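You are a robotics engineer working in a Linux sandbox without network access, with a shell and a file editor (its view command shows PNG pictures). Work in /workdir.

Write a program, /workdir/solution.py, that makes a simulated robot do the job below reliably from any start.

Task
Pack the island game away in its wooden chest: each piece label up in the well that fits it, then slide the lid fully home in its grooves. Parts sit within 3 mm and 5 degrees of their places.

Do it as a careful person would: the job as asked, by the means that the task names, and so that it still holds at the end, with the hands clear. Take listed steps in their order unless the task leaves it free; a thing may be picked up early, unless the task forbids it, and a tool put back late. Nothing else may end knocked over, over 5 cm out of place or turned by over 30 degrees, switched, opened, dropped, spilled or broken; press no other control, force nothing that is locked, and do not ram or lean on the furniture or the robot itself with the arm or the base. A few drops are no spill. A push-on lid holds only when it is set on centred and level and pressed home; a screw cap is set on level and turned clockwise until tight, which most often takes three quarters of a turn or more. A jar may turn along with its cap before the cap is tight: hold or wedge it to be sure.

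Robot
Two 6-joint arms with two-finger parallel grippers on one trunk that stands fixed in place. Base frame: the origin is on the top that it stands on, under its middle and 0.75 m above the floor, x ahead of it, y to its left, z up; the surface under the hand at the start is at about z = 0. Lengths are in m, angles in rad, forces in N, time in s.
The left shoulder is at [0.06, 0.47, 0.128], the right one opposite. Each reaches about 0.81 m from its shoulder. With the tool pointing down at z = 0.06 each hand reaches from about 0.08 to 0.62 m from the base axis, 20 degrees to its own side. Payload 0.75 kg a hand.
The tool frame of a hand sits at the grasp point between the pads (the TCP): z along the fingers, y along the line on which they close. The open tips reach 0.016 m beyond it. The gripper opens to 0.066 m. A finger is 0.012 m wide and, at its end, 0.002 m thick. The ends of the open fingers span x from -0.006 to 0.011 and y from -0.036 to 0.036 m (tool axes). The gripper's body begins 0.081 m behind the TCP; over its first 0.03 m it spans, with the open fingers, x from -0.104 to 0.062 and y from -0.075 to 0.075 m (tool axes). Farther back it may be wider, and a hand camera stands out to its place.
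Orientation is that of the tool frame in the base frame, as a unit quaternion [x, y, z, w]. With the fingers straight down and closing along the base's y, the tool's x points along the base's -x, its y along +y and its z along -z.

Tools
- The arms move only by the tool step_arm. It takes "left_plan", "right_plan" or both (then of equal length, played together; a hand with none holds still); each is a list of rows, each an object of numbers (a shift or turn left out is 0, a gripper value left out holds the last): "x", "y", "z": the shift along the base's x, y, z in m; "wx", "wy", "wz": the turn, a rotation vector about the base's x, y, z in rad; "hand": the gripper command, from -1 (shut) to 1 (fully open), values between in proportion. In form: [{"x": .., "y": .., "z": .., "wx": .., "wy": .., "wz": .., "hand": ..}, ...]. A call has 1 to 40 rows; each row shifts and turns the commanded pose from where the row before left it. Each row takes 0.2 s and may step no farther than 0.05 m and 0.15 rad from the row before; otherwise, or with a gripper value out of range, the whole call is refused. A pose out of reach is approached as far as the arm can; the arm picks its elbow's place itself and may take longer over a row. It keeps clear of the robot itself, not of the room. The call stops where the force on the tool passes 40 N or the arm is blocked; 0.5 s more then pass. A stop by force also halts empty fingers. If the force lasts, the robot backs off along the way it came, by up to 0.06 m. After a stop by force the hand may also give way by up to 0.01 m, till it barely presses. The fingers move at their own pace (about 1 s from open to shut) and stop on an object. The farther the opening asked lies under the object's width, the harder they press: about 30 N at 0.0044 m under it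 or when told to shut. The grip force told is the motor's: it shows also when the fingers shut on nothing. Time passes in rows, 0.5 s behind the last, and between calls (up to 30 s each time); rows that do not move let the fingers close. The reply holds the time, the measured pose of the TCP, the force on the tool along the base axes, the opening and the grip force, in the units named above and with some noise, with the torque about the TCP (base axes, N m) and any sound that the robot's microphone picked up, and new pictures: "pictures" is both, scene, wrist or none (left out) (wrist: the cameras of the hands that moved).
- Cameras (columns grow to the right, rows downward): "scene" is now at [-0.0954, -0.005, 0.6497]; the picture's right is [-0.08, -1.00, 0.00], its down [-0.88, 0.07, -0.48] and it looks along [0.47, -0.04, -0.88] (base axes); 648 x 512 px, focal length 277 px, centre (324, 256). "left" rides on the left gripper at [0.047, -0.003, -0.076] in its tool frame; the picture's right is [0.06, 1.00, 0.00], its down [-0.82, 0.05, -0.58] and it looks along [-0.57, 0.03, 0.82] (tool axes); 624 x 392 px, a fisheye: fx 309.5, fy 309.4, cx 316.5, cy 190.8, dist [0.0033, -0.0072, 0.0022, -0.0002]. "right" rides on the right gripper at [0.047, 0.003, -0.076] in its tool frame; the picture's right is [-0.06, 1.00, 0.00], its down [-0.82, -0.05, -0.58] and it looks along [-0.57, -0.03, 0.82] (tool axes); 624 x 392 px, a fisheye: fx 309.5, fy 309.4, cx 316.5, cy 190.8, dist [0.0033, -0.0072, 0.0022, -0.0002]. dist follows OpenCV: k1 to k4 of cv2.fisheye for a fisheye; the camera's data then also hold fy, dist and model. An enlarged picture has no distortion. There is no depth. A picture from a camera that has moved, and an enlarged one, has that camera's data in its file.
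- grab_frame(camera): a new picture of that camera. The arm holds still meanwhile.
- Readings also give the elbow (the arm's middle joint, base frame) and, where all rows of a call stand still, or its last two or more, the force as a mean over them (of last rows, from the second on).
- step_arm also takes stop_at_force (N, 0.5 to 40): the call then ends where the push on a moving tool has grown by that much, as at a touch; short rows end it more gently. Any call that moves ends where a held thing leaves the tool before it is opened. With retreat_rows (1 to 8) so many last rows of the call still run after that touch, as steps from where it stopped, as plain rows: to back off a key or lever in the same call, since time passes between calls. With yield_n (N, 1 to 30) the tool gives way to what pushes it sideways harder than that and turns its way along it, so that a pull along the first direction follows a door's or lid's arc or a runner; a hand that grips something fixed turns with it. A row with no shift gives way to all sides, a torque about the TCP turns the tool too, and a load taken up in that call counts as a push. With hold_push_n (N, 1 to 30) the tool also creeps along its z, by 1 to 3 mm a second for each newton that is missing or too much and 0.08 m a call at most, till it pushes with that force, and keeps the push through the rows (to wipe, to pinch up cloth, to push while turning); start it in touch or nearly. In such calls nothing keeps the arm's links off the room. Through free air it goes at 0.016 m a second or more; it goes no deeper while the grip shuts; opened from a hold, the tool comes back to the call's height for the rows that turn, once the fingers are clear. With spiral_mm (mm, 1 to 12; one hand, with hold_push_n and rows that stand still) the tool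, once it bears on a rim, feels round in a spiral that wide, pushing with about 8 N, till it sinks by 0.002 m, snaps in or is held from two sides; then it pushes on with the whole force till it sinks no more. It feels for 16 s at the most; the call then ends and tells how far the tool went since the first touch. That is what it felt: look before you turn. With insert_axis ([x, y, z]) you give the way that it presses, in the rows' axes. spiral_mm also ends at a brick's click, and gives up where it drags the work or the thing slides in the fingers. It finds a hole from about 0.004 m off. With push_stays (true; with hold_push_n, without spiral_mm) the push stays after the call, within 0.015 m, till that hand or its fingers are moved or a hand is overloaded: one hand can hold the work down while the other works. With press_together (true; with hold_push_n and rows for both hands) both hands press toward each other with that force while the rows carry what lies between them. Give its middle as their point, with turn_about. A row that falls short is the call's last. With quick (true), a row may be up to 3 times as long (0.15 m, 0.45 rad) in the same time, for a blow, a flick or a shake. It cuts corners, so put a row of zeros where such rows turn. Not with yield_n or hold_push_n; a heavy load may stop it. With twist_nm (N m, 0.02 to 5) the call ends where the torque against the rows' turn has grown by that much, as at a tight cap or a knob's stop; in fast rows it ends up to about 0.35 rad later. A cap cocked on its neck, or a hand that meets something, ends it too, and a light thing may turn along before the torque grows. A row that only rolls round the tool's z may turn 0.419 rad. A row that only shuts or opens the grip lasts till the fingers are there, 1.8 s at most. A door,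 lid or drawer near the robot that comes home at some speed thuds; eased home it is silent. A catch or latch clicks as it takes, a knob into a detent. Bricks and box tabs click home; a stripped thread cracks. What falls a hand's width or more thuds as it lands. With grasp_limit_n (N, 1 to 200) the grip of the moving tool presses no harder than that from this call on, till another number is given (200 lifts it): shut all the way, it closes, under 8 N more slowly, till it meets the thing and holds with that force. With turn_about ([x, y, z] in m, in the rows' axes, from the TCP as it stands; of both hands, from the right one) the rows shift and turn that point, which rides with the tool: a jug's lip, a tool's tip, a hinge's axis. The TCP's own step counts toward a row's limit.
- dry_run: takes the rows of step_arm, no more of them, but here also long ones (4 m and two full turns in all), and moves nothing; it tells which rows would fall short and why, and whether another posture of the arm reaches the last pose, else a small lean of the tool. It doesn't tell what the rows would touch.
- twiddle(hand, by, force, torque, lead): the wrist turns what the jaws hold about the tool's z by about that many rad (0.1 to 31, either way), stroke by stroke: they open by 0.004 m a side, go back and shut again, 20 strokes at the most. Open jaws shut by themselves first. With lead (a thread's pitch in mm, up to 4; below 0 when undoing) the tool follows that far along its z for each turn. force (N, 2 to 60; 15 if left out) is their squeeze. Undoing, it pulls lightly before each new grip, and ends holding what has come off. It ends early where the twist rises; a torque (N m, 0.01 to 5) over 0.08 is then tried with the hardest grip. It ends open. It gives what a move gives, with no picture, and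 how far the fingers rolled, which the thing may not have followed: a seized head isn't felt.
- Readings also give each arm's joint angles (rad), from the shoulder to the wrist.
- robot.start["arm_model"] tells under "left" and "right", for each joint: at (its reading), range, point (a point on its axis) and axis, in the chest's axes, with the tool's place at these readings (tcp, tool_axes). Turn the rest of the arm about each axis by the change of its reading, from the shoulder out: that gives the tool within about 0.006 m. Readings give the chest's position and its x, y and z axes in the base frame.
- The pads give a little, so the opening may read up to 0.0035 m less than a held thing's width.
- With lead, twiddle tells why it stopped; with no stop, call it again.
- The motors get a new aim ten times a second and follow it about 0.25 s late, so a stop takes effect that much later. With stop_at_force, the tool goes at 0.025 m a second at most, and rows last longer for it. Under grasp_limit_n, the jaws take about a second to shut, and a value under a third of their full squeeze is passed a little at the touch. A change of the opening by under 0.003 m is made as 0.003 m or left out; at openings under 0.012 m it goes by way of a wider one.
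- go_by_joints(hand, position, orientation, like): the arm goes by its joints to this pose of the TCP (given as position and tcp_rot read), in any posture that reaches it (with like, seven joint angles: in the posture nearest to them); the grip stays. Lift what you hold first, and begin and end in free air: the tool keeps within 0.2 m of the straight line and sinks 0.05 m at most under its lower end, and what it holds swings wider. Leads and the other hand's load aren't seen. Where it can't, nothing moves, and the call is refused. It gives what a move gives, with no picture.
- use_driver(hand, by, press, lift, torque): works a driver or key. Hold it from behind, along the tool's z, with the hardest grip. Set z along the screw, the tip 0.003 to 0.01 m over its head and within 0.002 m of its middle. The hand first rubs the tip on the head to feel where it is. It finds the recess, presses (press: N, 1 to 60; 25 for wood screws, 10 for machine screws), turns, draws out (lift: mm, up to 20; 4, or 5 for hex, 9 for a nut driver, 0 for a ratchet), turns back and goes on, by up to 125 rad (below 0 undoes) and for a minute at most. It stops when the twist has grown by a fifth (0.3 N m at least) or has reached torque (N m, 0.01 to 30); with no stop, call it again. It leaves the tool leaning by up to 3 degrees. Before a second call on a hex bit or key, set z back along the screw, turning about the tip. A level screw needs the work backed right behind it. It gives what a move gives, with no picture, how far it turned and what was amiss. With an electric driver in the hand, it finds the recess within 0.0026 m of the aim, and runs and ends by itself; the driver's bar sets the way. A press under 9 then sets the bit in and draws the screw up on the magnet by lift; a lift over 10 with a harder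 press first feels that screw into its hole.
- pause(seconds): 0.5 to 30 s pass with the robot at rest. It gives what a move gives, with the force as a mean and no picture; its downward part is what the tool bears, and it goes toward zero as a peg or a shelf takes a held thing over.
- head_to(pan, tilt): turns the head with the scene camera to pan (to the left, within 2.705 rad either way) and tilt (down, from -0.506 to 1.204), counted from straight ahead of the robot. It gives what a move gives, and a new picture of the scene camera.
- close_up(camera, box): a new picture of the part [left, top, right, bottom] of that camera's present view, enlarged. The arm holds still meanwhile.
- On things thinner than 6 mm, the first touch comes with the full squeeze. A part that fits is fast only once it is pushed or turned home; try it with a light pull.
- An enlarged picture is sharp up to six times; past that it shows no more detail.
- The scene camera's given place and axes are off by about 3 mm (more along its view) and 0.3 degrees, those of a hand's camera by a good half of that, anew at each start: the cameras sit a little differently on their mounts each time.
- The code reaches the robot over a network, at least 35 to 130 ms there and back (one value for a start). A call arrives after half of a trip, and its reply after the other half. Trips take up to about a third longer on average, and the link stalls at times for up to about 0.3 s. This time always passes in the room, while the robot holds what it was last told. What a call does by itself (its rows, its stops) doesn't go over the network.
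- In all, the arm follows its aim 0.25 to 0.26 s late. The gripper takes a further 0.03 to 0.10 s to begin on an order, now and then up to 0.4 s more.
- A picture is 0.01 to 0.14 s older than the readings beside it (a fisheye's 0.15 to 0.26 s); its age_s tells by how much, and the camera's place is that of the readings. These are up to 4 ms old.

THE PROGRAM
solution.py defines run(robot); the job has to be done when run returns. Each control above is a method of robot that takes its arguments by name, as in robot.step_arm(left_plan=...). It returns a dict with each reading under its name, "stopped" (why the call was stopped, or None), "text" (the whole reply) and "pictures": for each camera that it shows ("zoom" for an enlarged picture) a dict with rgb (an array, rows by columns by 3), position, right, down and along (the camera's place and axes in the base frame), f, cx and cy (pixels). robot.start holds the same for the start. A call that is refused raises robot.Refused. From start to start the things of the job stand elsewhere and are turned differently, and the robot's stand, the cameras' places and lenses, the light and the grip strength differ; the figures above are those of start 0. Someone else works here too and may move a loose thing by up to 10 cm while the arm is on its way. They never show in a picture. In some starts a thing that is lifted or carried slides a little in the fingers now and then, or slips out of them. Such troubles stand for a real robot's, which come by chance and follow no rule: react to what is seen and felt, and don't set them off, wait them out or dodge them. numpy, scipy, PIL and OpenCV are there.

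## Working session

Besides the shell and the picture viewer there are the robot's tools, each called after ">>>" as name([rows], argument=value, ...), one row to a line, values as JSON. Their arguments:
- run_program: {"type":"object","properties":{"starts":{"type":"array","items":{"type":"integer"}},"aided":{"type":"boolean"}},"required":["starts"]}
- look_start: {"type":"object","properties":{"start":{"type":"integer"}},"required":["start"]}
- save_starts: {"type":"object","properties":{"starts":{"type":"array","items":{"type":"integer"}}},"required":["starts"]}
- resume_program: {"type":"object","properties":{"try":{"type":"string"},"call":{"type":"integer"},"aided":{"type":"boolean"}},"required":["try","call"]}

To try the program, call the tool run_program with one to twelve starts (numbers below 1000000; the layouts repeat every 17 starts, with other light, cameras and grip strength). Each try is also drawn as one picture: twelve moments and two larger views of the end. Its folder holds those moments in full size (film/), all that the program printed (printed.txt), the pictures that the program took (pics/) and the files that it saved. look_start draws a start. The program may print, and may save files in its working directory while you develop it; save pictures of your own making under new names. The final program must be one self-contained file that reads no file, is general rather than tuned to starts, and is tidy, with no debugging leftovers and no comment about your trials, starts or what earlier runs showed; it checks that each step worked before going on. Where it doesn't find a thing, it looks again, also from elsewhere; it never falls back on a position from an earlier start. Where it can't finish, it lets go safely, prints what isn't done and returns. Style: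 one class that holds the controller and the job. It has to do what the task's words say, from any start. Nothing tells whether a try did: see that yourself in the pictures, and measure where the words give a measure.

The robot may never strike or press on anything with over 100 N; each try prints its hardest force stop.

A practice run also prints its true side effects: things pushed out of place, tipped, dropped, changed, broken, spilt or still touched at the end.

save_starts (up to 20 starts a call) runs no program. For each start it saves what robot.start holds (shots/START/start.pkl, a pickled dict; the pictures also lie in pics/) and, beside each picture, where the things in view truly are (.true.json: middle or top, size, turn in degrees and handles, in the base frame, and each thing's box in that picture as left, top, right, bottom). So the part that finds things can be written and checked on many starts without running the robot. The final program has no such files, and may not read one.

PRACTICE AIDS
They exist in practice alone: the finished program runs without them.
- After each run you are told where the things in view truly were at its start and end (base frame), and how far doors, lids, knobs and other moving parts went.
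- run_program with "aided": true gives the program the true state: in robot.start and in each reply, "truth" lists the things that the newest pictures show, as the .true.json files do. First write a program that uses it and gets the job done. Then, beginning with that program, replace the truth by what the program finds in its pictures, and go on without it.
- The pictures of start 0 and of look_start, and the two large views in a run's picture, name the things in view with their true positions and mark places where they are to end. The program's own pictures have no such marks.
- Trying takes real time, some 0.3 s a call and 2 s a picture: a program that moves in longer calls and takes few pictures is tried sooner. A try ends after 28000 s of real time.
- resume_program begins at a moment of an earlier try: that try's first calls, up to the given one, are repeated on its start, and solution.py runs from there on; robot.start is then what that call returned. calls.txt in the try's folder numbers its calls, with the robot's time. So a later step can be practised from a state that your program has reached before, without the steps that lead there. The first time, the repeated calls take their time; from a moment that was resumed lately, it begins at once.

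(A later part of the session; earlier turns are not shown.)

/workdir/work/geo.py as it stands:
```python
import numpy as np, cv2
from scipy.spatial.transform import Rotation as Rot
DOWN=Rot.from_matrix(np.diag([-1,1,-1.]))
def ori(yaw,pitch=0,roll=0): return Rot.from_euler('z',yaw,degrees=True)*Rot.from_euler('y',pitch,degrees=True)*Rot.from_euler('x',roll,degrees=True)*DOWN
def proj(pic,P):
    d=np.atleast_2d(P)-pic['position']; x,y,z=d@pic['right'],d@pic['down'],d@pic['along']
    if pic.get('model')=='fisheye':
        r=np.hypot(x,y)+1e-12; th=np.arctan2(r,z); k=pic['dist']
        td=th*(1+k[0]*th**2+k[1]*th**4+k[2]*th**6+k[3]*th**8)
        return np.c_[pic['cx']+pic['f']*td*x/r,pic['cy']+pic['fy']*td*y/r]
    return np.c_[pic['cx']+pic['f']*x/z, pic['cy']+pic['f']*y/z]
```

View /workdir/work/a.png

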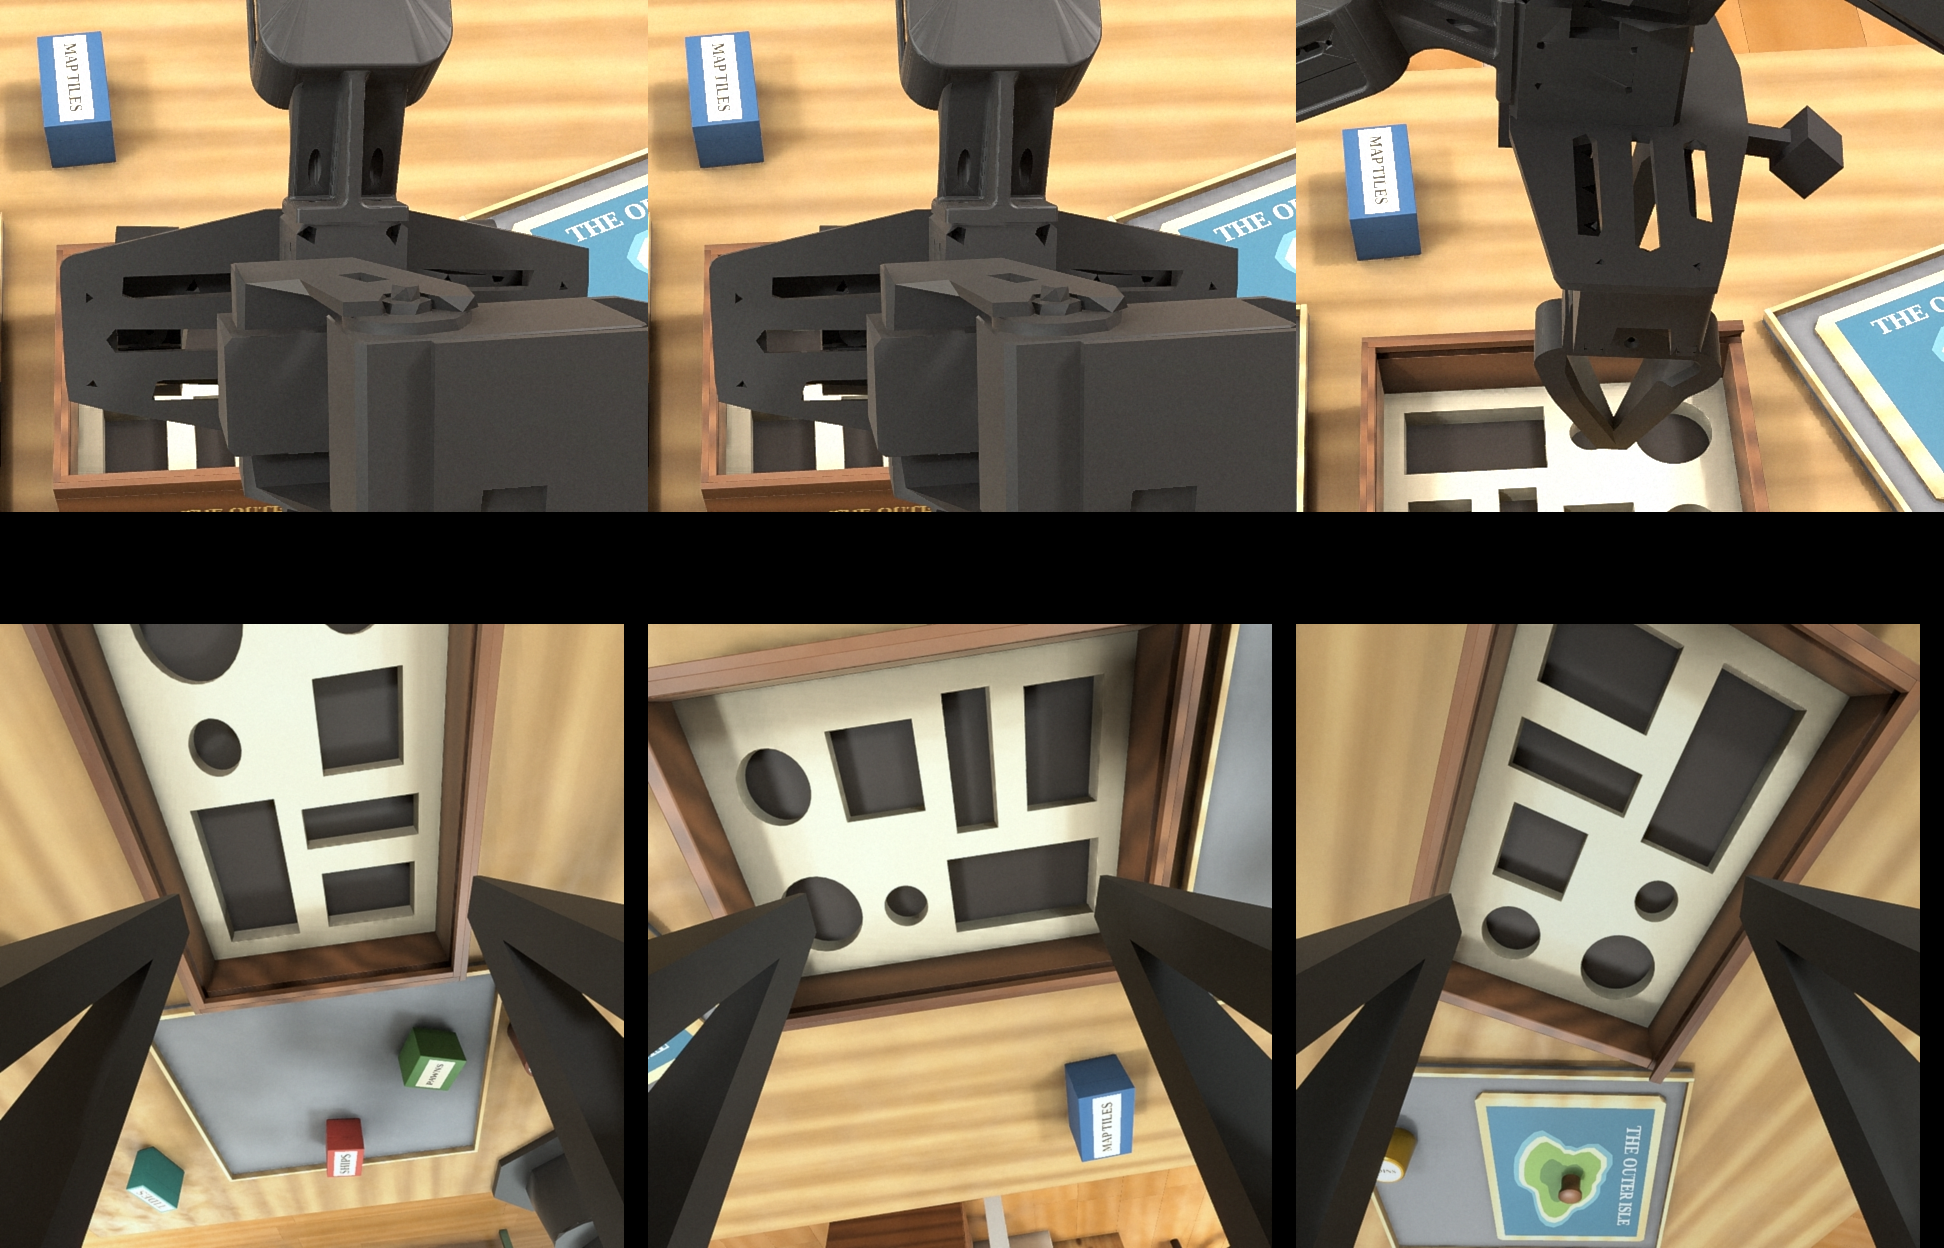

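View /workdir/work/b.png

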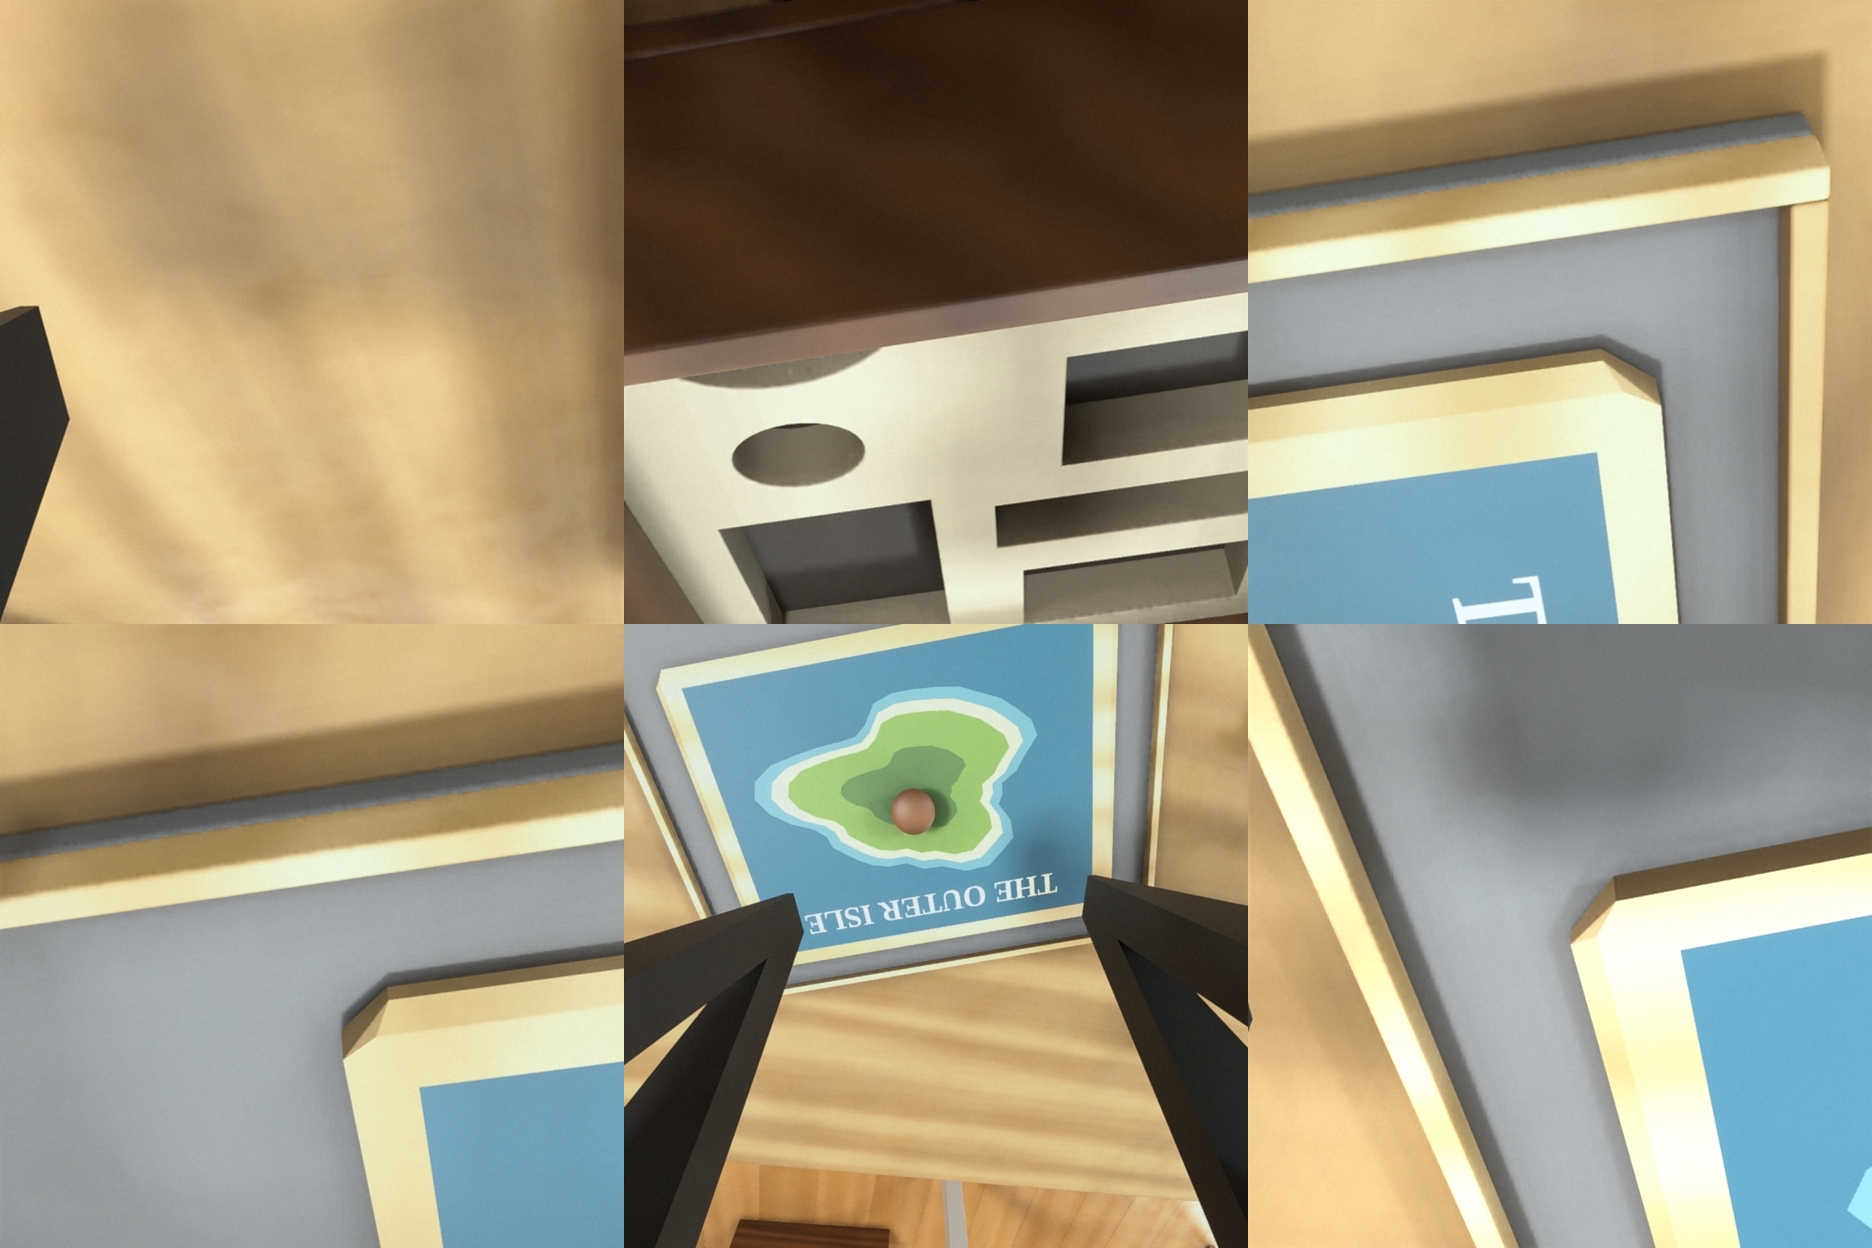

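View /workdir/work/c.png

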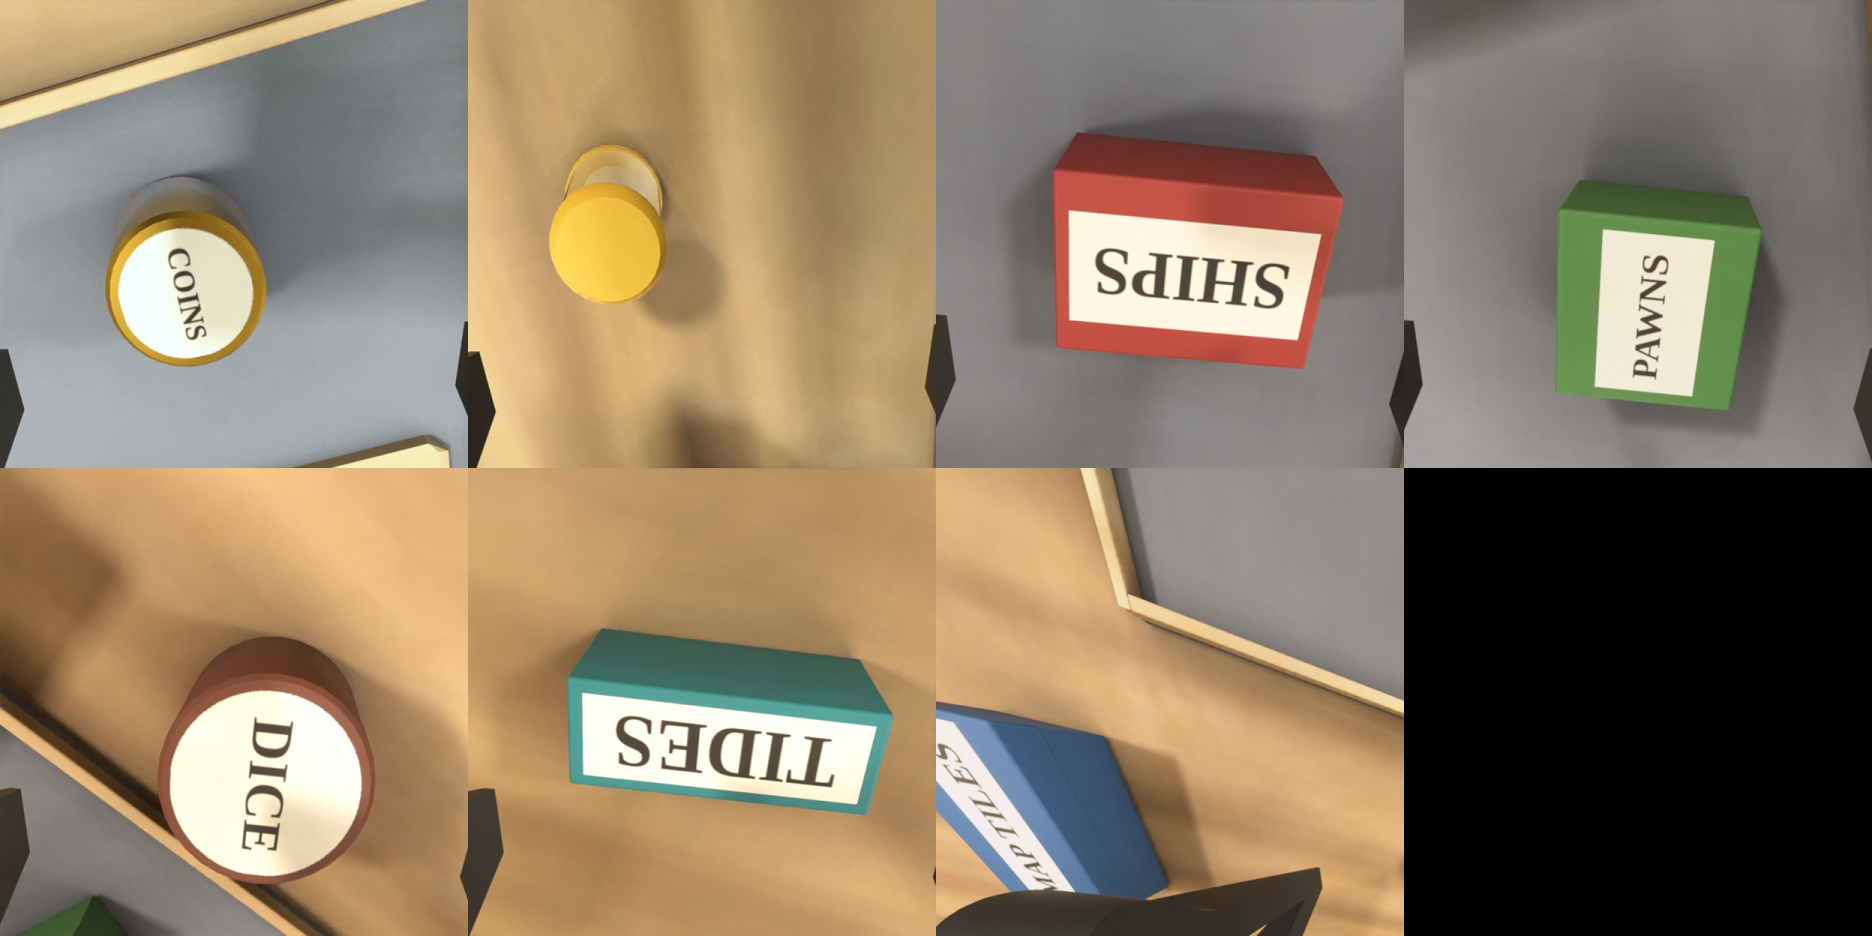

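```bash
cd /workdir; python3 -c "
import pickle,cv2,numpy as np,sys
sys.path.insert(0,'work')
from geo import *
np.set_printoptions(precision=4,suppress=True,linewidth=200)
L=pickle.load(open('runs/004_start0/log.pkl','rb'))
for i in (54,55,56): print(L[i][1]['cmd']['left']); print('\n'.join(l for l in L[i][1]['text'].split('\n') if not l.startswith(('right','chest','head')))); print([k for k in L[i][1] if not k.startswith(('right','left_'))])
r0=L[60][1]
for i,(t,r) in enumerate(L):
    if t=='fine' and i>60 and i%2==0: print(i,np.round((r['cmd']['left'][0]-r0['cmd']['left'][0])*1e3,1),np.round((np.array(r['left_position'])-r0['left_position'])*1e3,1),r['left_joint angles'],r['left_wrist_force'])
"
```

```text
(array([0.552, 0.335, 0.174]), array([-0.1132,  0.9936,  0.    ,  0.    ]))
t: 82.9
left_position: [0.5526, 0.3361, 0.1665]
left_tcp_rot: [-0.113, 0.994, 0.0, -0.008]
left_wrist_force: [-4.0, 1.6, -2.3]
left_mean force: [-3.81, 1.05, -1.31]
left_wrist_torque: [-0.05, -0.08, -0.01]
left_finger_gap: 0.0659
left_gripper_force: 0.1
left_joint angles: [0.264, 0.581, 0.0, 0.923, 0.005, 1.653, 0.489]
left_elbow: [0.267, 0.4138, 0.3459]
left joints allow a turn about the tool's z of: [3.491, -2.443]
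['stopped', 'text', 't', "left joints allow a turn about the tool's z of", 'chest position', 'chest axes', 'head pan, tilt', 'truth', 'pictures', 'cmd']
(array([0.572, 0.059, 0.17 ]), array([-0.0262,  0.9997,  0.    ,  0.    ]))
t: 84.3
left_position: [0.5625, 0.2322, 0.1754]
left_tcp_rot: [-0.083, 0.997, -0.004, 0.005]
left_wrist_force: [-1.5, 1.1, 0.8]
left_wrist_torque: [0.02, -0.09, 0.02]
left_finger_gap: 0.0659
left_gripper_force: 0.0
left_joint angles: [0.442, 0.932, 0.0, 0.243, 0.002, 1.955, 0.607]
left_elbow: [0.31, 0.3521, 0.259]
left hand out of reach, approached as far as the arm can: row 3 (row 3: the arm is stretched; short by 0.011 m and 0.0 rad)
left joints allow a turn about the tool's z of: [3.665, -2.443]
['stopped', 'text', 't', 'left hand out of reach, approached as far as the arm can', "left joints allow a turn about the tool's z of", 'chest position', 'chest axes', 'head pan, tilt', 'truth', 'pictures', 'cmd']
(array([0.572, 0.059, 0.09 ]), array([-0.0262,  0.9997,  0.    ,  0.    ]))
t: 85.9
left_position: [0.5517, 0.2338, 0.0667]
left_tcp_rot: [-0.082, 0.996, 0.012, -0.024]
left_wrist_force: [0.2, 0.5, -1.1]
left_mean force: [4.66, -2.02, -0.94]
left_wrist_torque: [0.08, 0.08, -0.03]
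left_finger_gap: 0.0659
left_gripper_force: 0.1
left_joint angles: [0.447, 0.805, 0.0, 0.857, 0.003, 1.534, 0.607]
left_elbow: [0.292, 0.359, 0.2931]
left joints allow a turn about the tool's z of: [3.665, -2.443]
['stopped', 'text', 't', "left joints allow a turn about the tool's z of", 'chest position', 'chest axes', 'head pan, tilt', 'truth', 'pictures', 'cmd']
62 [4. 0. 0.] [ 0.1 -0.2  0.5] [0.937, 0.279, 0.0, 1.56, -0.002, 1.323, 1.045] [-0.3, 0.3, -1.9]
64 [8. 0. 0.] [ 3.5 -0.6  3.9] [0.93, 0.279, 0.0, 1.548, -0.002, 1.326, 1.04] [-0.3, 2.6, -2.5]
66 [12.  0.  0.] [7.8 0.3 6.4] [0.922, 0.279, 0.0, 1.539, -0.002, 1.33, 1.031] [-1.2, 2.4, -1.2]
68 [16.  0.  0.] [11.4  0.9  9.2] [0.915, 0.279, 0.0, 1.531, -0.002, 1.333, 1.025] [-3.1, 3.1, -1.4]
70 [12.  0.  0.] [10.8  0.1  9.4] [0.916, 0.279, 0.0, 1.529, -0.002, 1.333, 1.026] [-0.5, 0.4, -1.1]
72 [8. 0. 0.] [ 7.7 -0.9  8.3] [0.925, 0.279, 0.0, 1.534, -0.002, 1.333, 1.031] [1.8, -2.1, 0.6]
74 [4. 0. 0.] [ 3.9 -0.5  4.8] [0.93, 0.278, 0.0, 1.546, -0.002, 1.328, 1.038] [2.2, -3.0, 0.8]
76 [0. 0. 0.] [ 0.4 -0.8  3.1] [0.939, 0.278, 0.0, 1.553, -0.002, 1.326, 1.047] [2.4, -3.8, 1.2]
78 [-4.  0.  0.] [-3.7  0.1  0.5] [0.944, 0.272, 0.0, 1.569, -0.002, 1.321, 1.052] [3.9, -4.2, -0.2]
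80 [-8.  0.  0.] [-7.1  0.1  1.5] [0.951, 0.265, 0.0, 1.578, -0.002, 1.319, 1.059] [3.9, -3.6, 0.0]
82 [-12.   0.   0.] [-11.5  -0.2   1. ] [0.96, 0.257, 0.0, 1.592, -0.002, 1.314, 1.068] [2.9, -4.0, -0.1]
84 [-8.  0.  0.] [-11.1   0.3   1.6] [0.958, 0.257, 0.0, 1.592, -0.002, 1.314, 1.068] [-0.1, -0.7, -0.9]
86 [-4.  0.  0.] [-8.6  1.2  2.3] [0.953, 0.255, 0.0, 1.588, -0.002, 1.314, 1.061] [-0.7, 1.9, -1.7]
88 [0. 0. 0.] [-4.4  0.1  7.3] [0.946, 0.255, 0.0, 1.573, -0.002, 1.319, 1.056] [-2.0, 1.6, -2.6]
90 [0. 4. 0.] [-2.2  1.6  7.2] [0.939, 0.255, 0.0, 1.571, -0.002, 1.319, 1.049] [0.9, -0.8, 0.1]
92 [0. 8. 0.] [-2.4  5.4  3.7] [0.934, 0.255, 0.0, 1.585, -0.002, 1.318, 1.044] [3.0, -4.1, -0.3]
94 [ 0. 12.  0.] [-2.   9.4  2.1] [0.929, 0.25, 0.0, 1.599, -0.002, 1.314, 1.037] [2.7, -4.5, 1.4]
96 [ 0. 16.  0.] [-1.8 13.9  2.3] [0.922, 0.237, 0.0, 1.614, -0.002, 1.309, 1.031] [3.3, -4.4, 1.1]
98 [ 0. 12.  0.] [-2.1 14.2  3. ] [0.922, 0.236, 0.0, 1.616, -0.002, 1.307, 1.031] [-0.2, 1.6, -2.0]
100 [0. 8. 0.] [-1.6 10.6  6.4] [0.927, 0.234, 0.0, 1.606, -0.002, 1.307, 1.033] [-1.1, 3.0, -1.9]
102 [0. 4. 0.] [-1.7  5.7 11.9] [0.934, 0.234, 0.0, 1.587, -0.002, 1.314, 1.042] [-2.1, 3.0, -1.0]
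104 [0. 0. 0.] [-2.1  2.1 13.3] [0.939, 0.241, 0.0, 1.571, -0.002, 1.321, 1.047] [-2.3, 3.6, -1.2]
106 [ 0. -4.  0.] [-1.8 -2.2 13.9] [0.944, 0.251, 0.0, 1.555, -0.002, 1.326, 1.054] [-2.4, 2.9, -1.8]
108 [ 0. -8.  0.] [-1.4 -4.8 12.9] [0.948, 0.26, 0.0, 1.545, -0.002, 1.328, 1.056] [-3.0, 4.1, -1.8]
110 [  0. -12.   0.] [-1.8 -8.8 13.4] [0.953, 0.269, 0.0, 1.531, -0.003, 1.333, 1.061] [-2.1, 3.6, -1.0]
112 [ 0. -8.  0.] [-1.9 -8.8 13.2] [0.953, 0.271, 0.0, 1.529, -0.003, 1.333, 1.061] [1.2, -1.8, 0.7]
114 [ 0. -4.  0.] [-2.3 -6.3  9.9] [0.951, 0.271, 0.0, 1.541, -0.003, 1.332, 1.059] [0.8, -2.2, 1.3]
116 [0. 0. 0.] [-1.5 -2.   6.1] [0.944, 0.271, 0.0, 1.553, -0.003, 1.328, 1.054] [1.9, -3.4, 0.5]
118 [0. 0. 4.] [-2.2 -0.5  5.6] [0.942, 0.269, 0.0, 1.557, -0.003, 1.332, 1.052] [0.0, 0.1, -1.7]
120 [0. 0. 8.] [-3.   0.4  6.1] [0.942, 0.269, 0.0, 1.557, -0.003, 1.339, 1.052] [0.1, 1.1, -1.9]
122 [ 0.  0. 12.] [-3.2  0.8  9.3] [0.942, 0.267, 0.0, 1.546, -0.003, 1.354, 1.052] [0.3, -0.2, -2.2]
124 [ 0.  0. 16.] [-3.3  0.8 12.5] [0.942, 0.267, 0.0, 1.538, -0.003, 1.367, 1.052] [-0.4, 0.2, -3.0]
126 [ 0.  0. 12.] [-2.6  0.  13.9] [0.942, 0.265, 0.0, 1.534, -0.003, 1.365, 1.052] [0.8, -1.7, -1.1]
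128 [0. 0. 8.] [-0.9 -1.2 14. ] [0.941, 0.265, 0.0, 1.534, -0.003, 1.354, 1.051] [2.7, -3.6, 1.2]
130 [0. 0. 4.] [-0.3 -1.6 11.6] [0.941, 0.264, 0.0, 1.543, -0.003, 1.34, 1.051] [2.3, -3.4, 0.8]
132 [0. 0. 0.] [-1.1 -1.1  7.9] [0.941, 0.264, 0.0, 1.557, -0.003, 1.326, 1.051] [2.1, -3.0, 1.6]
134 [ 0.  0. -4.] [-0.9 -0.8  4.9] [0.941, 0.264, 0.0, 1.567, -0.003, 1.312, 1.051] [2.0, -2.1, 1.8]
136 [ 0.  0. -8.] [-1.1 -0.9  3.2] [0.941, 0.264, 0.0, 1.574, -0.003, 1.304, 1.051] [2.2, -2.5, 2.3]
138 [  0.   0. -12.] [-0.4 -1.6  2. ] [0.941, 0.264, 0.0, 1.58, -0.003, 1.293, 1.051] [1.0, -1.4, 1.6]
140 [ 0.  0. -8.] [-0.7 -1.4  1.7] [0.941, 0.264, 0.0, 1.58, -0.003, 1.293, 1.051] [0.2, -0.6, -0.2]
142 [ 0.  0. -4.] [-2.5  1.   1.6] [0.942, 0.264, 0.0, 1.58, -0.003, 1.307, 1.051] [-0.4, 1.5, -0.6]
144 [0. 0. 0.] [-2.6  0.7  4.5] [0.942, 0.264, 0.0, 1.571, -0.003, 1.319, 1.051] [-1.5, 2.0, -1.6]
```

```bash
cd /workdir; cat > work/kin0.py <<'EOF'
import pickle,numpy as np,sys
from geo import *
np.set_printoptions(precision=5,suppress=True,linewidth=200)
for s in (0,3,9):
  d=pickle.load(open(f'../shots/{s}/start.pkl','rb'))
  for h in ('left','right'):
    m=d['arm_model'][h]; P=np.array(m['point']);A=np.array(m['axis']);t=np.array(m['tcp']);R=np.array(m['tool_axes']).T
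    for i in range(7):
        if i==2: continue
        r=Rot.from_rotvec(-m['at'][i]*A[i]/np.linalg.norm(A[i]))
        t=P[i]+r.apply(t-P[i]); R=r.as_matrix()@R
        for j in range(i+1,7): P[j]=P[i]+r.apply(P[j]-P[i]); A[j]=r.apply(A[j])
    if s==0: print(h,np.c_[P,A],t,R,sep='\n')
    else: print(h,P[3],P[5],t)
    c=d['pictures'][h]; Rt=Rot.from_quat(d[h+'_tcp_rot']).as_matrix()
    print('cam',Rt.T@(c['position']-d[h+'_position']),Rt.T@c['along'],Rt.T@c['right'],c['f'],c['cx'],c['cy'],c['dist'])
EOF
cd work; python3 kin0.py
```

```text
left
[[ 0.06     0.47    -0.048    0.       0.      -1.     ]
 [ 0.06     0.47     0.       0.       1.00001  0.     ]
 [ 0.06     0.47     0.       0.       0.       0.     ]
 [ 0.11953  0.46998  0.30001  0.       1.00001  0.     ]
 [ 0.11951  0.46999  0.5001  -0.00002  0.00003 -0.99994]
 [ 0.11948  0.46999  0.60001  0.00006  1.00001  0.00006]
 [ 0.11946  0.47001  0.70482 -0.00009  0.00005 -0.99996]]
[0.11941 0.46999 0.79982]
[[ 1.00002  0.00096 -0.00071]
 [-0.00101  1.00004 -0.00005]
 [ 0.00072  0.00005  0.99996]]
cam [ 0.04606 -0.00269 -0.07625] [-0.57412  0.03504  0.81808] [ 0.06043  0.99814 -0.00035] 309.5 316.5 190.8 [ 0.0033 -0.0072  0.0022 -0.0002]
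right
[[ 0.06    -0.47    -0.048    0.       0.       1.     ]
 [ 0.06    -0.47     0.       0.00006  1.00003  0.     ]
 [ 0.06    -0.47     0.       0.       0.       0.     ]
 [ 0.11951 -0.47001  0.30007  0.00006  1.00003  0.     ]
 [ 0.11953 -0.46999  0.5     -0.00003  0.00006  0.99995]
 [ 0.11952 -0.46996  0.60008 -0.00001  1.00003 -0.00002]
 [ 0.11951 -0.46997  0.70489 -0.00004 -0.       1.00001]]
[ 0.11938 -0.46999  0.7999 ]
[[ 1.00003 -0.00077 -0.00084]
 [ 0.00077  0.99998 -0.00001]
 [ 0.00086  0.00002  1.00001]]
cam [ 0.04631  0.00287 -0.07697] [-0.57418 -0.0344   0.818  ] [-0.05905  0.99827  0.00056] 309.5 316.5 190.8 [ 0.0033 -0.0072  0.0022 -0.0002]
left [0.11961 0.47001 0.30007] [0.11967 0.47002 0.59999] [0.11966 0.47004 0.7997 ]
cam [ 0.04605 -0.00358 -0.07616] [-0.57344  0.03588  0.81848] [ 0.06003  0.99823 -0.00176] 309.5 316.5 190.8 [ 0.0033 -0.0072  0.0022 -0.0002]
right [ 0.11953 -0.47002  0.30002] [ 0.11953 -0.47003  0.60006] [ 0.11946 -0.46993  0.79979]
cam [ 0.04621  0.00277 -0.07697] [-0.57319 -0.03289  0.81879] [-0.05993  0.99814 -0.00175] 309.5 316.5 190.8 [ 0.0033 -0.0072  0.0022 -0.0002]
left [0.11949 0.47003 0.30001] [0.11949 0.47001 0.60006] [0.11945 0.47001 0.79977]
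cam [ 0.04696 -0.00269 -0.07634] [-0.57282  0.03534  0.81889] [ 0.06073  0.99814 -0.00055] 309.5 316.5 190.8 [ 0.0033 -0.0072  0.0022 -0.0002]
right [ 0.11954 -0.46998  0.30004] [ 0.11956 -0.46997  0.60002] [ 0.11951 -0.47003  0.79974]
cam [ 0.04671  0.00272 -0.07666] [-0.57438 -0.03494  0.81782] [-0.05845  0.99835  0.00156] 309.5 316.5 190.8 [ 0.0033 -0.0072  0.0022 -0.0002]
```

```bash
cd /workdir/work; cat >> geo.py <<'EOF'
def rz(a): c,s=np.cos(a),np.sin(a); return np.array([[c,-s,0],[s,c,0],[0,0,1.]])
def ry(a): c,s=np.cos(a),np.sin(a); return np.array([[c,0,s],[0,1.,0],[-s,0,c]])
SH={'left':np.array([0.06,0.47,0.128]),'right':np.array([0.06,-0.47,0.128])}
UP=np.array([0.05955,0,0.3]); FORE=0.3; HAND=0.1998
def fk(h,q):
    R1=rz(q[0])@ry(q[1]); R2=R1@ry(q[2]); R=R2@rz(q[3])@ry(q[4])@rz(q[5])
    return SH[h]+R1@UP+FORE*R2[:,2]+HAND*R[:,2],R
def ik(h,p,R):
    w=p-HAND*R[:,2]-SH[h]; a0=np.arctan2(w[1],w[0]); r=np.hypot(w[0],w[1]); d=np.hypot(r,w[2]); L=np.linalg.norm(UP); off=np.arctan2(UP[0],UP[2])
    c=(d*d-L*L-FORE**2)/(2*L*FORE)
    if abs(c)>1: return None
    b=np.arccos(c); a1=np.arctan2(r,w[2])-np.arctan2(FORE*np.sin(b),L+FORE*c)-off; a2=b+off
    M=(rz(a0)@ry(a1+a2)).T@R
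    return np.array([a0,a1,a2,np.arctan2(M[1,2],M[0,2]),np.arccos(np.clip(M[2,2],-1,1)),np.arctan2(M[2,1],-M[2,0])])
def qread(h,r):
    q=np.array(r[h+'_joint angles'])[[0,1,3,4,5,6]]
    return q*([-1,1,1,-1,1,-1] if h=='left' else 1)
EOF
python3 -c "
import pickle,numpy as np
from geo import *
np.set_printoptions(precision=1,suppress=True,linewidth=200)
L=pickle.load(open('../runs/004_start0/log.pkl','rb'))
for i,(t,r) in enumerate(L[:55]):
    if 'left_position' not in r: continue
    h='right' if i<39 else 'left'
    q=qread(h,r); qp=ik(h,np.array(r[h+'_position']),Rot.from_quat(r[h+'_tcp_rot']).as_matrix()); qc=ik(h,r['cmd'][h][0],Rot.from_quat(r['cmd'][h][1]).as_matrix())
    print(i,h[0],np.round(q,2)*10,'pose-q',(qp-q)*1e3,'cmd-q',(qc-q)*1e3)
"
```

```text
0 r [ 9.5  5.4  8.   0.  18.2  9.5] pose-q [-0.4  0.3 -1.7 -0.5 -0.6  0.4] cmd-q [-0.4  0.3 -1.7 -0.5 -0.6  0.4]
1 r [ 9.5  5.4  8.   0.  18.2  9.5] pose-q [-0.1  0.8 -2.7 -1.7  1.5  0.5] cmd-q [-0.4  0.3 -1.7 -0.5 -0.6  0.4]
2 r [16.1  2.3 12.9 -8.8 16.3 15.2] pose-q [ 0.6 -0.6 -1.2 -1.1  1.1  1.2] cmd-q [ -4.1 -18.8   5.7   8.3   4.3  17. ]
4 r [16.1  2.3 12.9 -8.8 16.3 15.2] pose-q [ 0.9 -0.7  0.5 -1.  -0.6  0.8] cmd-q [ -4.1 -16.8   3.7   8.3   4.3  17. ]
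6 r [12.4  3.9  7.6  0.3 20.  -3.2] pose-q [ 0.3 -0.8  2.3 -0.5 -0.7 -0.2] cmd-q [  8.  -15.4  47.3 -26.  -37.4  -5.8]
8 r [ 9.9  4.8 10.4  0.3 16.3 -5.8] pose-q [ 0.3  0.5 -0.3 -0.4 -0.8  0.9] cmd-q [ 10.4   6.2  26.8 -26.  -38.4   6.6]
10 r [10.3  4.8 10.5 -0.  16.  10.3] pose-q [-1.  -0.2 -1.1  0.9  1.   1. ] cmd-q [  2.6  19.7 -17.6   2.    7.5   2.6]
12 r [10.4  5.5  9.3 -0.2 16.7 20.9] pose-q [-0.3 -0.8  0.2 -1.1 -0.9  0.5] cmd-q [ -6.1   7.6   2.   17.  -20.9  -1.9]
14 r [ 7.   0.  17.6  0.2 14.2 -8.7] pose-q [ 0.4 -0.1  1.5 -1.6 -1.   2.6] cmd-q [  9.9 -27.2  35.8 -23.  -46.   10.1]
15 r [  5.3   1.9  18.4   4.8   9.5 -13. ] pose-q [-1.1 -0.1  0.1  1.9  0.5 -0.3] cmd-q [  8.4  14.3  23.6  -2.  -55.8  -4. ]
17 r [  7.7  -0.9  22.4   4.9   7.8 -11.2] pose-q [-1.3 -0.8 -1.   0.9  0.5  0.1] cmd-q [ 20.5  -7.3  13.5 -20.3 -55.   25.1]
19 r [ 7.  -0.2 18.2  0.3 13.5 -8.8] pose-q [ 0.1  0.1 -0.7 -0.7 -0.3  2.7] cmd-q [ 12.9   6.9  21.4 -30.  -47.7  22.1]
20 r [ 7.5  5.  14.5 -1.9 12.7 20.2] pose-q [-0.2 -0.7 -1.1 -0.7  0.3  1.5] cmd-q [-11.9  20.1 -17.5  22.2 -11.5  -4.4]
22 r [ 8.9  1.6 20.  -1.9 11.  22.1] pose-q [ 0.6  2.  -2.1 -1.2  1.3  0.2] cmd-q [ -9.3  -8.3   7.   19.  -27.1 -14.3]
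24 r [ 9.   0.6 18.9 -1.8 13.2 21.8] pose-q [ 0.2  0.1 -1.1 -0.3  0.9  1.6] cmd-q [-14.3 -17.3   1.6  19.2 -22.7 -20.2]
25 r [ 3.3  2.1 14.6  0.1 16.4 -0.1] pose-q [-0.7  0.1 -1.   0.9 -0.5  0.3] cmd-q [  9.1  12.9  -0.9 -15.7  -8.9   4.1]
27 r [-0.7 -1.3 23.2  1.2  8.2 -5. ] pose-q [-1.4 -1.4  1.   2.  -0.8 -3.1] cmd-q [ 11.5  -1.2  14.1 -25.7 -40.2  29.3]
29 r [-0.3 -1.6 20.1  0.2 13.2 -3.8] pose-q [ 1.   0.   0.6 -1.3  0.4  3.1] cmd-q [ 16.8 -17.7  24.4 -21.  -32.   20.7]
30 r [ 5.2 -4.4 21.7  0.2 14.   2.4] pose-q [ 1.7 -0.1 -1.  -0.4  0.3  4. ] cmd-q [ 18.5   9.7  20.  -17.  -28.1  21.2]
31 r [ 5.3 -3.7 23.9  0.2 11.   2.4] pose-q [-0.5  0.4 -0.6  1.1 -1.  -0.2] cmd-q [ 16.5  49.8   8.  -17.  -35.2  20.2]
33 r [ 5.3 -4.3 21.9  0.2 14.   2.4] pose-q [-0.3 -0.8 -0.4  1.2 -0.  -0.5] cmd-q [ 16.5   2.7   6.  -17.  -22.1  21.2]
34 r [17.2 -1.2 18.6  0.2 14.   1.5] pose-q [-1.1  0.5 -0.7  1.2 -0.5  0.4] cmd-q [ 14.4  18.5   6.1 -17.  -21.   10.6]
35 r [17.2 -0.3 20.3  0.2 11.3  1.5] pose-q [ 1.6 -1.9  1.6 -1.1 -1.5  2.9] cmd-q [ 14.4  19.4  21.1 -19.  -26.9  17.6]
37 r [17.2 -0.8 18.7  0.2 13.9  1.5] pose-q [ 0.9  1.9 -2.2  0.1  2.5  1.2] cmd-q [ 11.4 -16.5   2.1 -19.  -12.   12.6]
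38 r [ 4.5 -3.2 19.8  0.1 14.7  4.4] pose-q [-1.7 -0.4  0.1  1.1 -0.3  2.3] cmd-q [ 14.6  25.1  -3.5 -10.   -8.   27.6]
39 l [-4.9 -1.2 18.9 -0.1 13.6 -3.3] pose-q [-0.   0.9 -0.5  1.3  0.9 -3.1] cmd-q [ -7.1  21.2  -8.4  10.   -1.2 -11. ]
40 l [-5.  -0.4 20.6 -0.1 11.  -3.3] pose-q [-0.9  0.2 -0.5  2.3 -0.1 -4.3] cmd-q [ -5.1  23.9   1.3  10.  -11.6 -11. ]
42 l [-5.  -1.  19.  -0.1 13.6 -3.4] pose-q [ 1.8  0.2 -0.3 -0.7 -0.5  0.3] cmd-q [ -4.1  -4.8 -22.4  10.    2.8  -9. ]
43 l [ -9.7  -0.5  18.2   0.2  13.8 -21.7] pose-q [-1.   0.6  0.5  1.3 -0.4 -2.2] cmd-q [  6.8   9.7  -0.3 -17.  -16.8   7.5]
44 l [ -9.7   0.3  19.8   0.2  11.3 -21.8] pose-q [ 0.3 -0.1  0.5  0.7  0.3 -1.9] cmd-q [  8.8  17.6  14.9 -17.  -29.9  12.5]
46 l [ -9.6  -0.2  18.2   0.2  13.8 -21.7] pose-q [-1.1  1.5 -2.4  1.4  2.5 -2.6] cmd-q [  1.8 -21.3  -0.3 -17.  -16.8   3.5]
47 l [-12.4  -1.7  19.4   0.1  13.8 -18.4] pose-q [ 0.6 -0.  -0.5  0.7 -0.3 -0.5] cmd-q [  8.1 -17.3  18.  -14.  -15.1  15.6]
48 l [-12.4  -1.2  21.4   0.1  11.1 -18.4] pose-q [-0.   1.3 -1.   1.3  1.9 -0.2] cmd-q [ 12.1  26.8   4.4 -14.  -20.6  15.6]
50 l [-12.4  -1.7  19.6   0.1  13.8 -18.4] pose-q [-1.3  0.1 -0.3  1.1  0.4 -2.2] cmd-q [ 12.1 -12.3  -2.  -14.  -15.1  15.6]
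51 l [-2.6  5.5  9.5 -0.  16.4 -4.9] pose-q [ 0.5 -0.7  1.2 -1.3 -2.3 -2.5] cmd-q [ -7.8  13.2 -23.4   5.    8.8  -4.7]
52 l [-2.6  5.7 11.6 -0.  14.  -4.9] pose-q [-0.8  0.4 -0.8 -1.1  1.3 -2.3] cmd-q [-7.8  8.3  0.7  5.  -1.4 -4.7]
54 l [-2.6  5.8  9.2 -0.  16.5 -4.9] pose-q [ 0.9 -1.5  2.1 -0.9 -1.1 -0.9] cmd-q [ -3.8 -14.8  -0.4   5.   -0.2  -5.7]
```

```bash
cd /workdir/work; cat >> geo.py <<'EOF'
def jac(h,q):
    R0=rz(q[0]); R1=R0@ry(q[1]); R2=R1@ry(q[2]); R3=R2@rz(q[3]); R=R3@ry(q[4])
    e=SH[h]+R1@UP; w=e+FORE*R2[:,2]; p=w+HAND*R[:,2]
    A=np.array([[0,0,1.],R0[:,1],R0[:,1],R2[:,2],R3[:,1],R[:,2]]); O=np.array([SH[h],SH[h],e,w,w,w])
    return np.r_[np.cross(A,p-O).T,A.T]
EOF
python3 -c "
import pickle,numpy as np
from geo import *
np.set_printoptions(precision=0,suppress=True,linewidth=200)
L=pickle.load(open('../runs/004_start0/log.pkl','rb'))
prev=None
for i,(t,r) in enumerate(L[:55]):
    if 'left_position' not in r: continue
    h='right' if i<39 else 'left'
    if prev is not None and i>4:
        q=qread(h,r); qc=ik(h,r['cmd'][h][0],Rot.from_quat(r['cmd'][h][1]).as_matrix())
        R=Rot.from_quat(r['cmd'][h][1])*Rot.from_quat(prev['cmd'][h][1]).inv()*Rot.from_quat(prev[h+'_tcp_rot'])
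        qb=ik(h,r['cmd'][h][0],R.as_matrix())
        tau=-jac(h,q).T@np.r_[r.get(h+'_mean force',r[h+'_wrist_force']),r[h+'_wrist_torque']]
        f=lambda v:' '.join('%5d'%x for x in v)
        print('%2d'%i,h[0],'moved',f((q-qread(h,prev))*1e3),'|cmd-q',f((qc-q)*1e3),'|rebased',f((qb-q)*1e3),'|tau',f(tau*100))
    prev=r
"
```

```text
 6 r moved  -365   164  -536   909   368 -1840 |cmd-q     8   -15    47   -26   -37    -5 |rebased     6   -25    62   -22   -52   -34 |tau    -2   -75  -163     5  -120    -3
 8 r moved  -250    83   282     0  -366  -259 |cmd-q    10     6    26   -26   -38     6 |rebased     1    16    10    -5   -20     1 |tau    14    70    60     2    12    -5
10 r moved    43     5    14   -27   -33  1610 |cmd-q     2    19   -17     2     7     2 |rebased     1    -2    19     5   -32     4 |tau   -12   -28  -114    -3   -83     0
12 r moved     9    72  -120   -15    68  1052 |cmd-q    -6     7     1    17   -20    -1 |rebased    -2     3     8     7   -27     3 |tau    -1   -77  -164     0  -123     4
14 r moved  -339  -549   826    40  -252 -2953 |cmd-q     9   -27    35   -23   -46    10 |rebased     0   -35    45    -6   -60    -4 |tau     0     4   127    -8    76    -3
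15 r moved  -172   185    86   461  -466  -432 |cmd-q     8    14    23    -2   -55    -3 |rebased     0    36   -11    -1     1     0 |tau     2    48    50    -8     5     0
17 r moved   236  -277   396     4  -175   176 |cmd-q    20    -7    13   -20   -54    25 |rebased     6     0     7     8   -34    -9 |tau    34   -17    90    -4    57    -2
19 r moved   -66    73  -417  -458   578   244 |cmd-q    12     6    21   -30   -47    22 |rebased     0    29    -5    -6    -8    11 |tau    -8   -12  -105     0   -58     1
20 r moved    45   517  -375  -222   -82  2897 |cmd-q   -11    20   -17    22   -11    -4 |rebased    -3     3    11    -2   -47    14 |tau    16   -48  -152    -5   -85     1
22 r moved   147  -336   554     2  -172   190 |cmd-q    -9    -8     6    19   -27   -14 |rebased     3    -2     2    -4   -16    -2 |tau   -13    -5   109     8    65     2
24 r moved     5   -99  -114    15   219   -33 |cmd-q   -14   -17     1    19   -22   -20 |rebased    -2     0   -16     0     6    -8 |tau     0   -51   -28    -5    20    -3
25 r moved  -569   143  -425   189   322 -2190 |cmd-q     9    12     0   -15    -8     4 |rebased    17   -12    30   -32   -51    12 |tau   -16   -34  -144    -3   -76     0
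27 r moved  -403  -341   857   110  -817  -490 |cmd-q    11    -1    14   -25   -40    29 |rebased    -2     1    12     3   -35     0 |tau    -5   -10    94    -3    55     0
29 r moved    41   -26  -312  -103   495   120 |cmd-q    16   -17    24   -21   -32    20 |rebased     1    -3     9     1    -9    -1 |tau    12   -49   -46     9     5     1
30 r moved   556  -275   165    -4    82   627 |cmd-q    18     9    19   -17   -28    21 |rebased    -8    16    14    14   -19    -8 |tau     4     3   106     6    75     0
31 r moved     2    64   213     0  -298     1 |cmd-q    16    49     8   -17   -35    20 |rebased     1    48     9     1   -37    -1 |tau    -1    28    41    -6    -3    -2
33 r moved     0   -56  -198     0   292    -1 |cmd-q    16     2     5   -17   -22    21 |rebased     2   -14    19     0   -42     8 |tau    -2   -43   -47    -6    15    -3
34 r moved  1194   310  -326     0     0   -89 |cmd-q    14    18     6   -17   -21    10 |rebased     4    27    -3     0    -6    -4 |tau     0   -26  -108     0   -47    -4
35 r moved     0    86   167     1  -264    -7 |cmd-q    14    19    21   -19   -26    17 |rebased     3    16    24     1   -31     5 |tau     9    37    41     7     0    -2
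37 r moved     2   -51  -163     0   254     5 |cmd-q    11   -16     2   -19   -12    12 |rebased     1   -26    13    -2   -28     4 |tau     7   -64   -43     2    15     0
38 r moved -1275  -235   110    -9    84   284 |cmd-q    14    25    -3   -10    -8    27 |rebased    -4    39   -16    16    12     8 |tau     4   -18   -97     6   -41     0
39 l moved  -222   246    20    -1  -284   -61 |cmd-q    -7    21    -8    10    -1   -10 |rebased    -2    23   -10     2     2    -6 |tau    -5    23    13    -1   -15     0
40 l moved    -2    87   170     0  -260     0 |cmd-q    -5    23     1    10   -11   -10 |rebased     0    17     8     0   -23    -2 |tau    -6    41    53    -3     4     0
42 l moved    -1   -61  -156     0   256    -2 |cmd-q    -4    -4   -22    10     2    -8 |rebased     0   -13   -12     2   -12    -4 |tau     3   -67   -50     1    18     1
43 l moved  -473    42   -78    27    20 -1839 |cmd-q     6     9     0   -17   -16     7 |rebased    18     0    11   -38   -34    25 |tau    -8   -27  -111    -2   -51     0
44 l moved    -2    80   161     0  -252    -5 |cmd-q     8    17    14   -17   -29    12 |rebased    -1    22     8     3   -20    -5 |tau    -4    35    40     0     0    -1
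46 l moved     7   -49  -161     0   252     9 |cmd-q     1   -21     0   -17   -16     3 |rebased    -7   -22     1     0   -19    -7 |tau     9   -63   -39     5    23     0
47 l moved  -274  -145   121    -3     0   330 |cmd-q     8   -17    17   -14   -15    15 |rebased   -12     3    -2    16    16    -9 |tau    -2     0   118    -7    86     0
48 l moved    -4    48   199     0  -272     0 |cmd-q    12    26     4   -14   -20    15 |rebased     2    35    -4     2    -6    -7 |tau    -3    36    37    -1    -7     0
50 l moved     0   -52  -179     0   272     0 |cmd-q    12   -12    -2   -14   -15    15 |rebased     2   -17     3     0   -23     6 |tau     3   -52   -32     1    25     0
51 l moved   983   726 -1017   -19   262  1350 |cmd-q    -7    13   -23     5     8    -4 |rebased   -20     5   -10    37    -4   -16 |tau     1   -70  -159     3  -109     0
52 l moved     0    20   215     0  -246     0 |cmd-q    -7     8     0     5    -1    -4 |rebased    -5     8     1    -1    -2    -6 |tau   -13    52    51    -4    12     2
54 l moved    -4     7  -238     0   255     1 |cmd-q    -3   -14     0     5     0    -5 |rebased    -1   -21    10     0   -11    -9 |tau     0   -42  -100     2   -69    -1
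```

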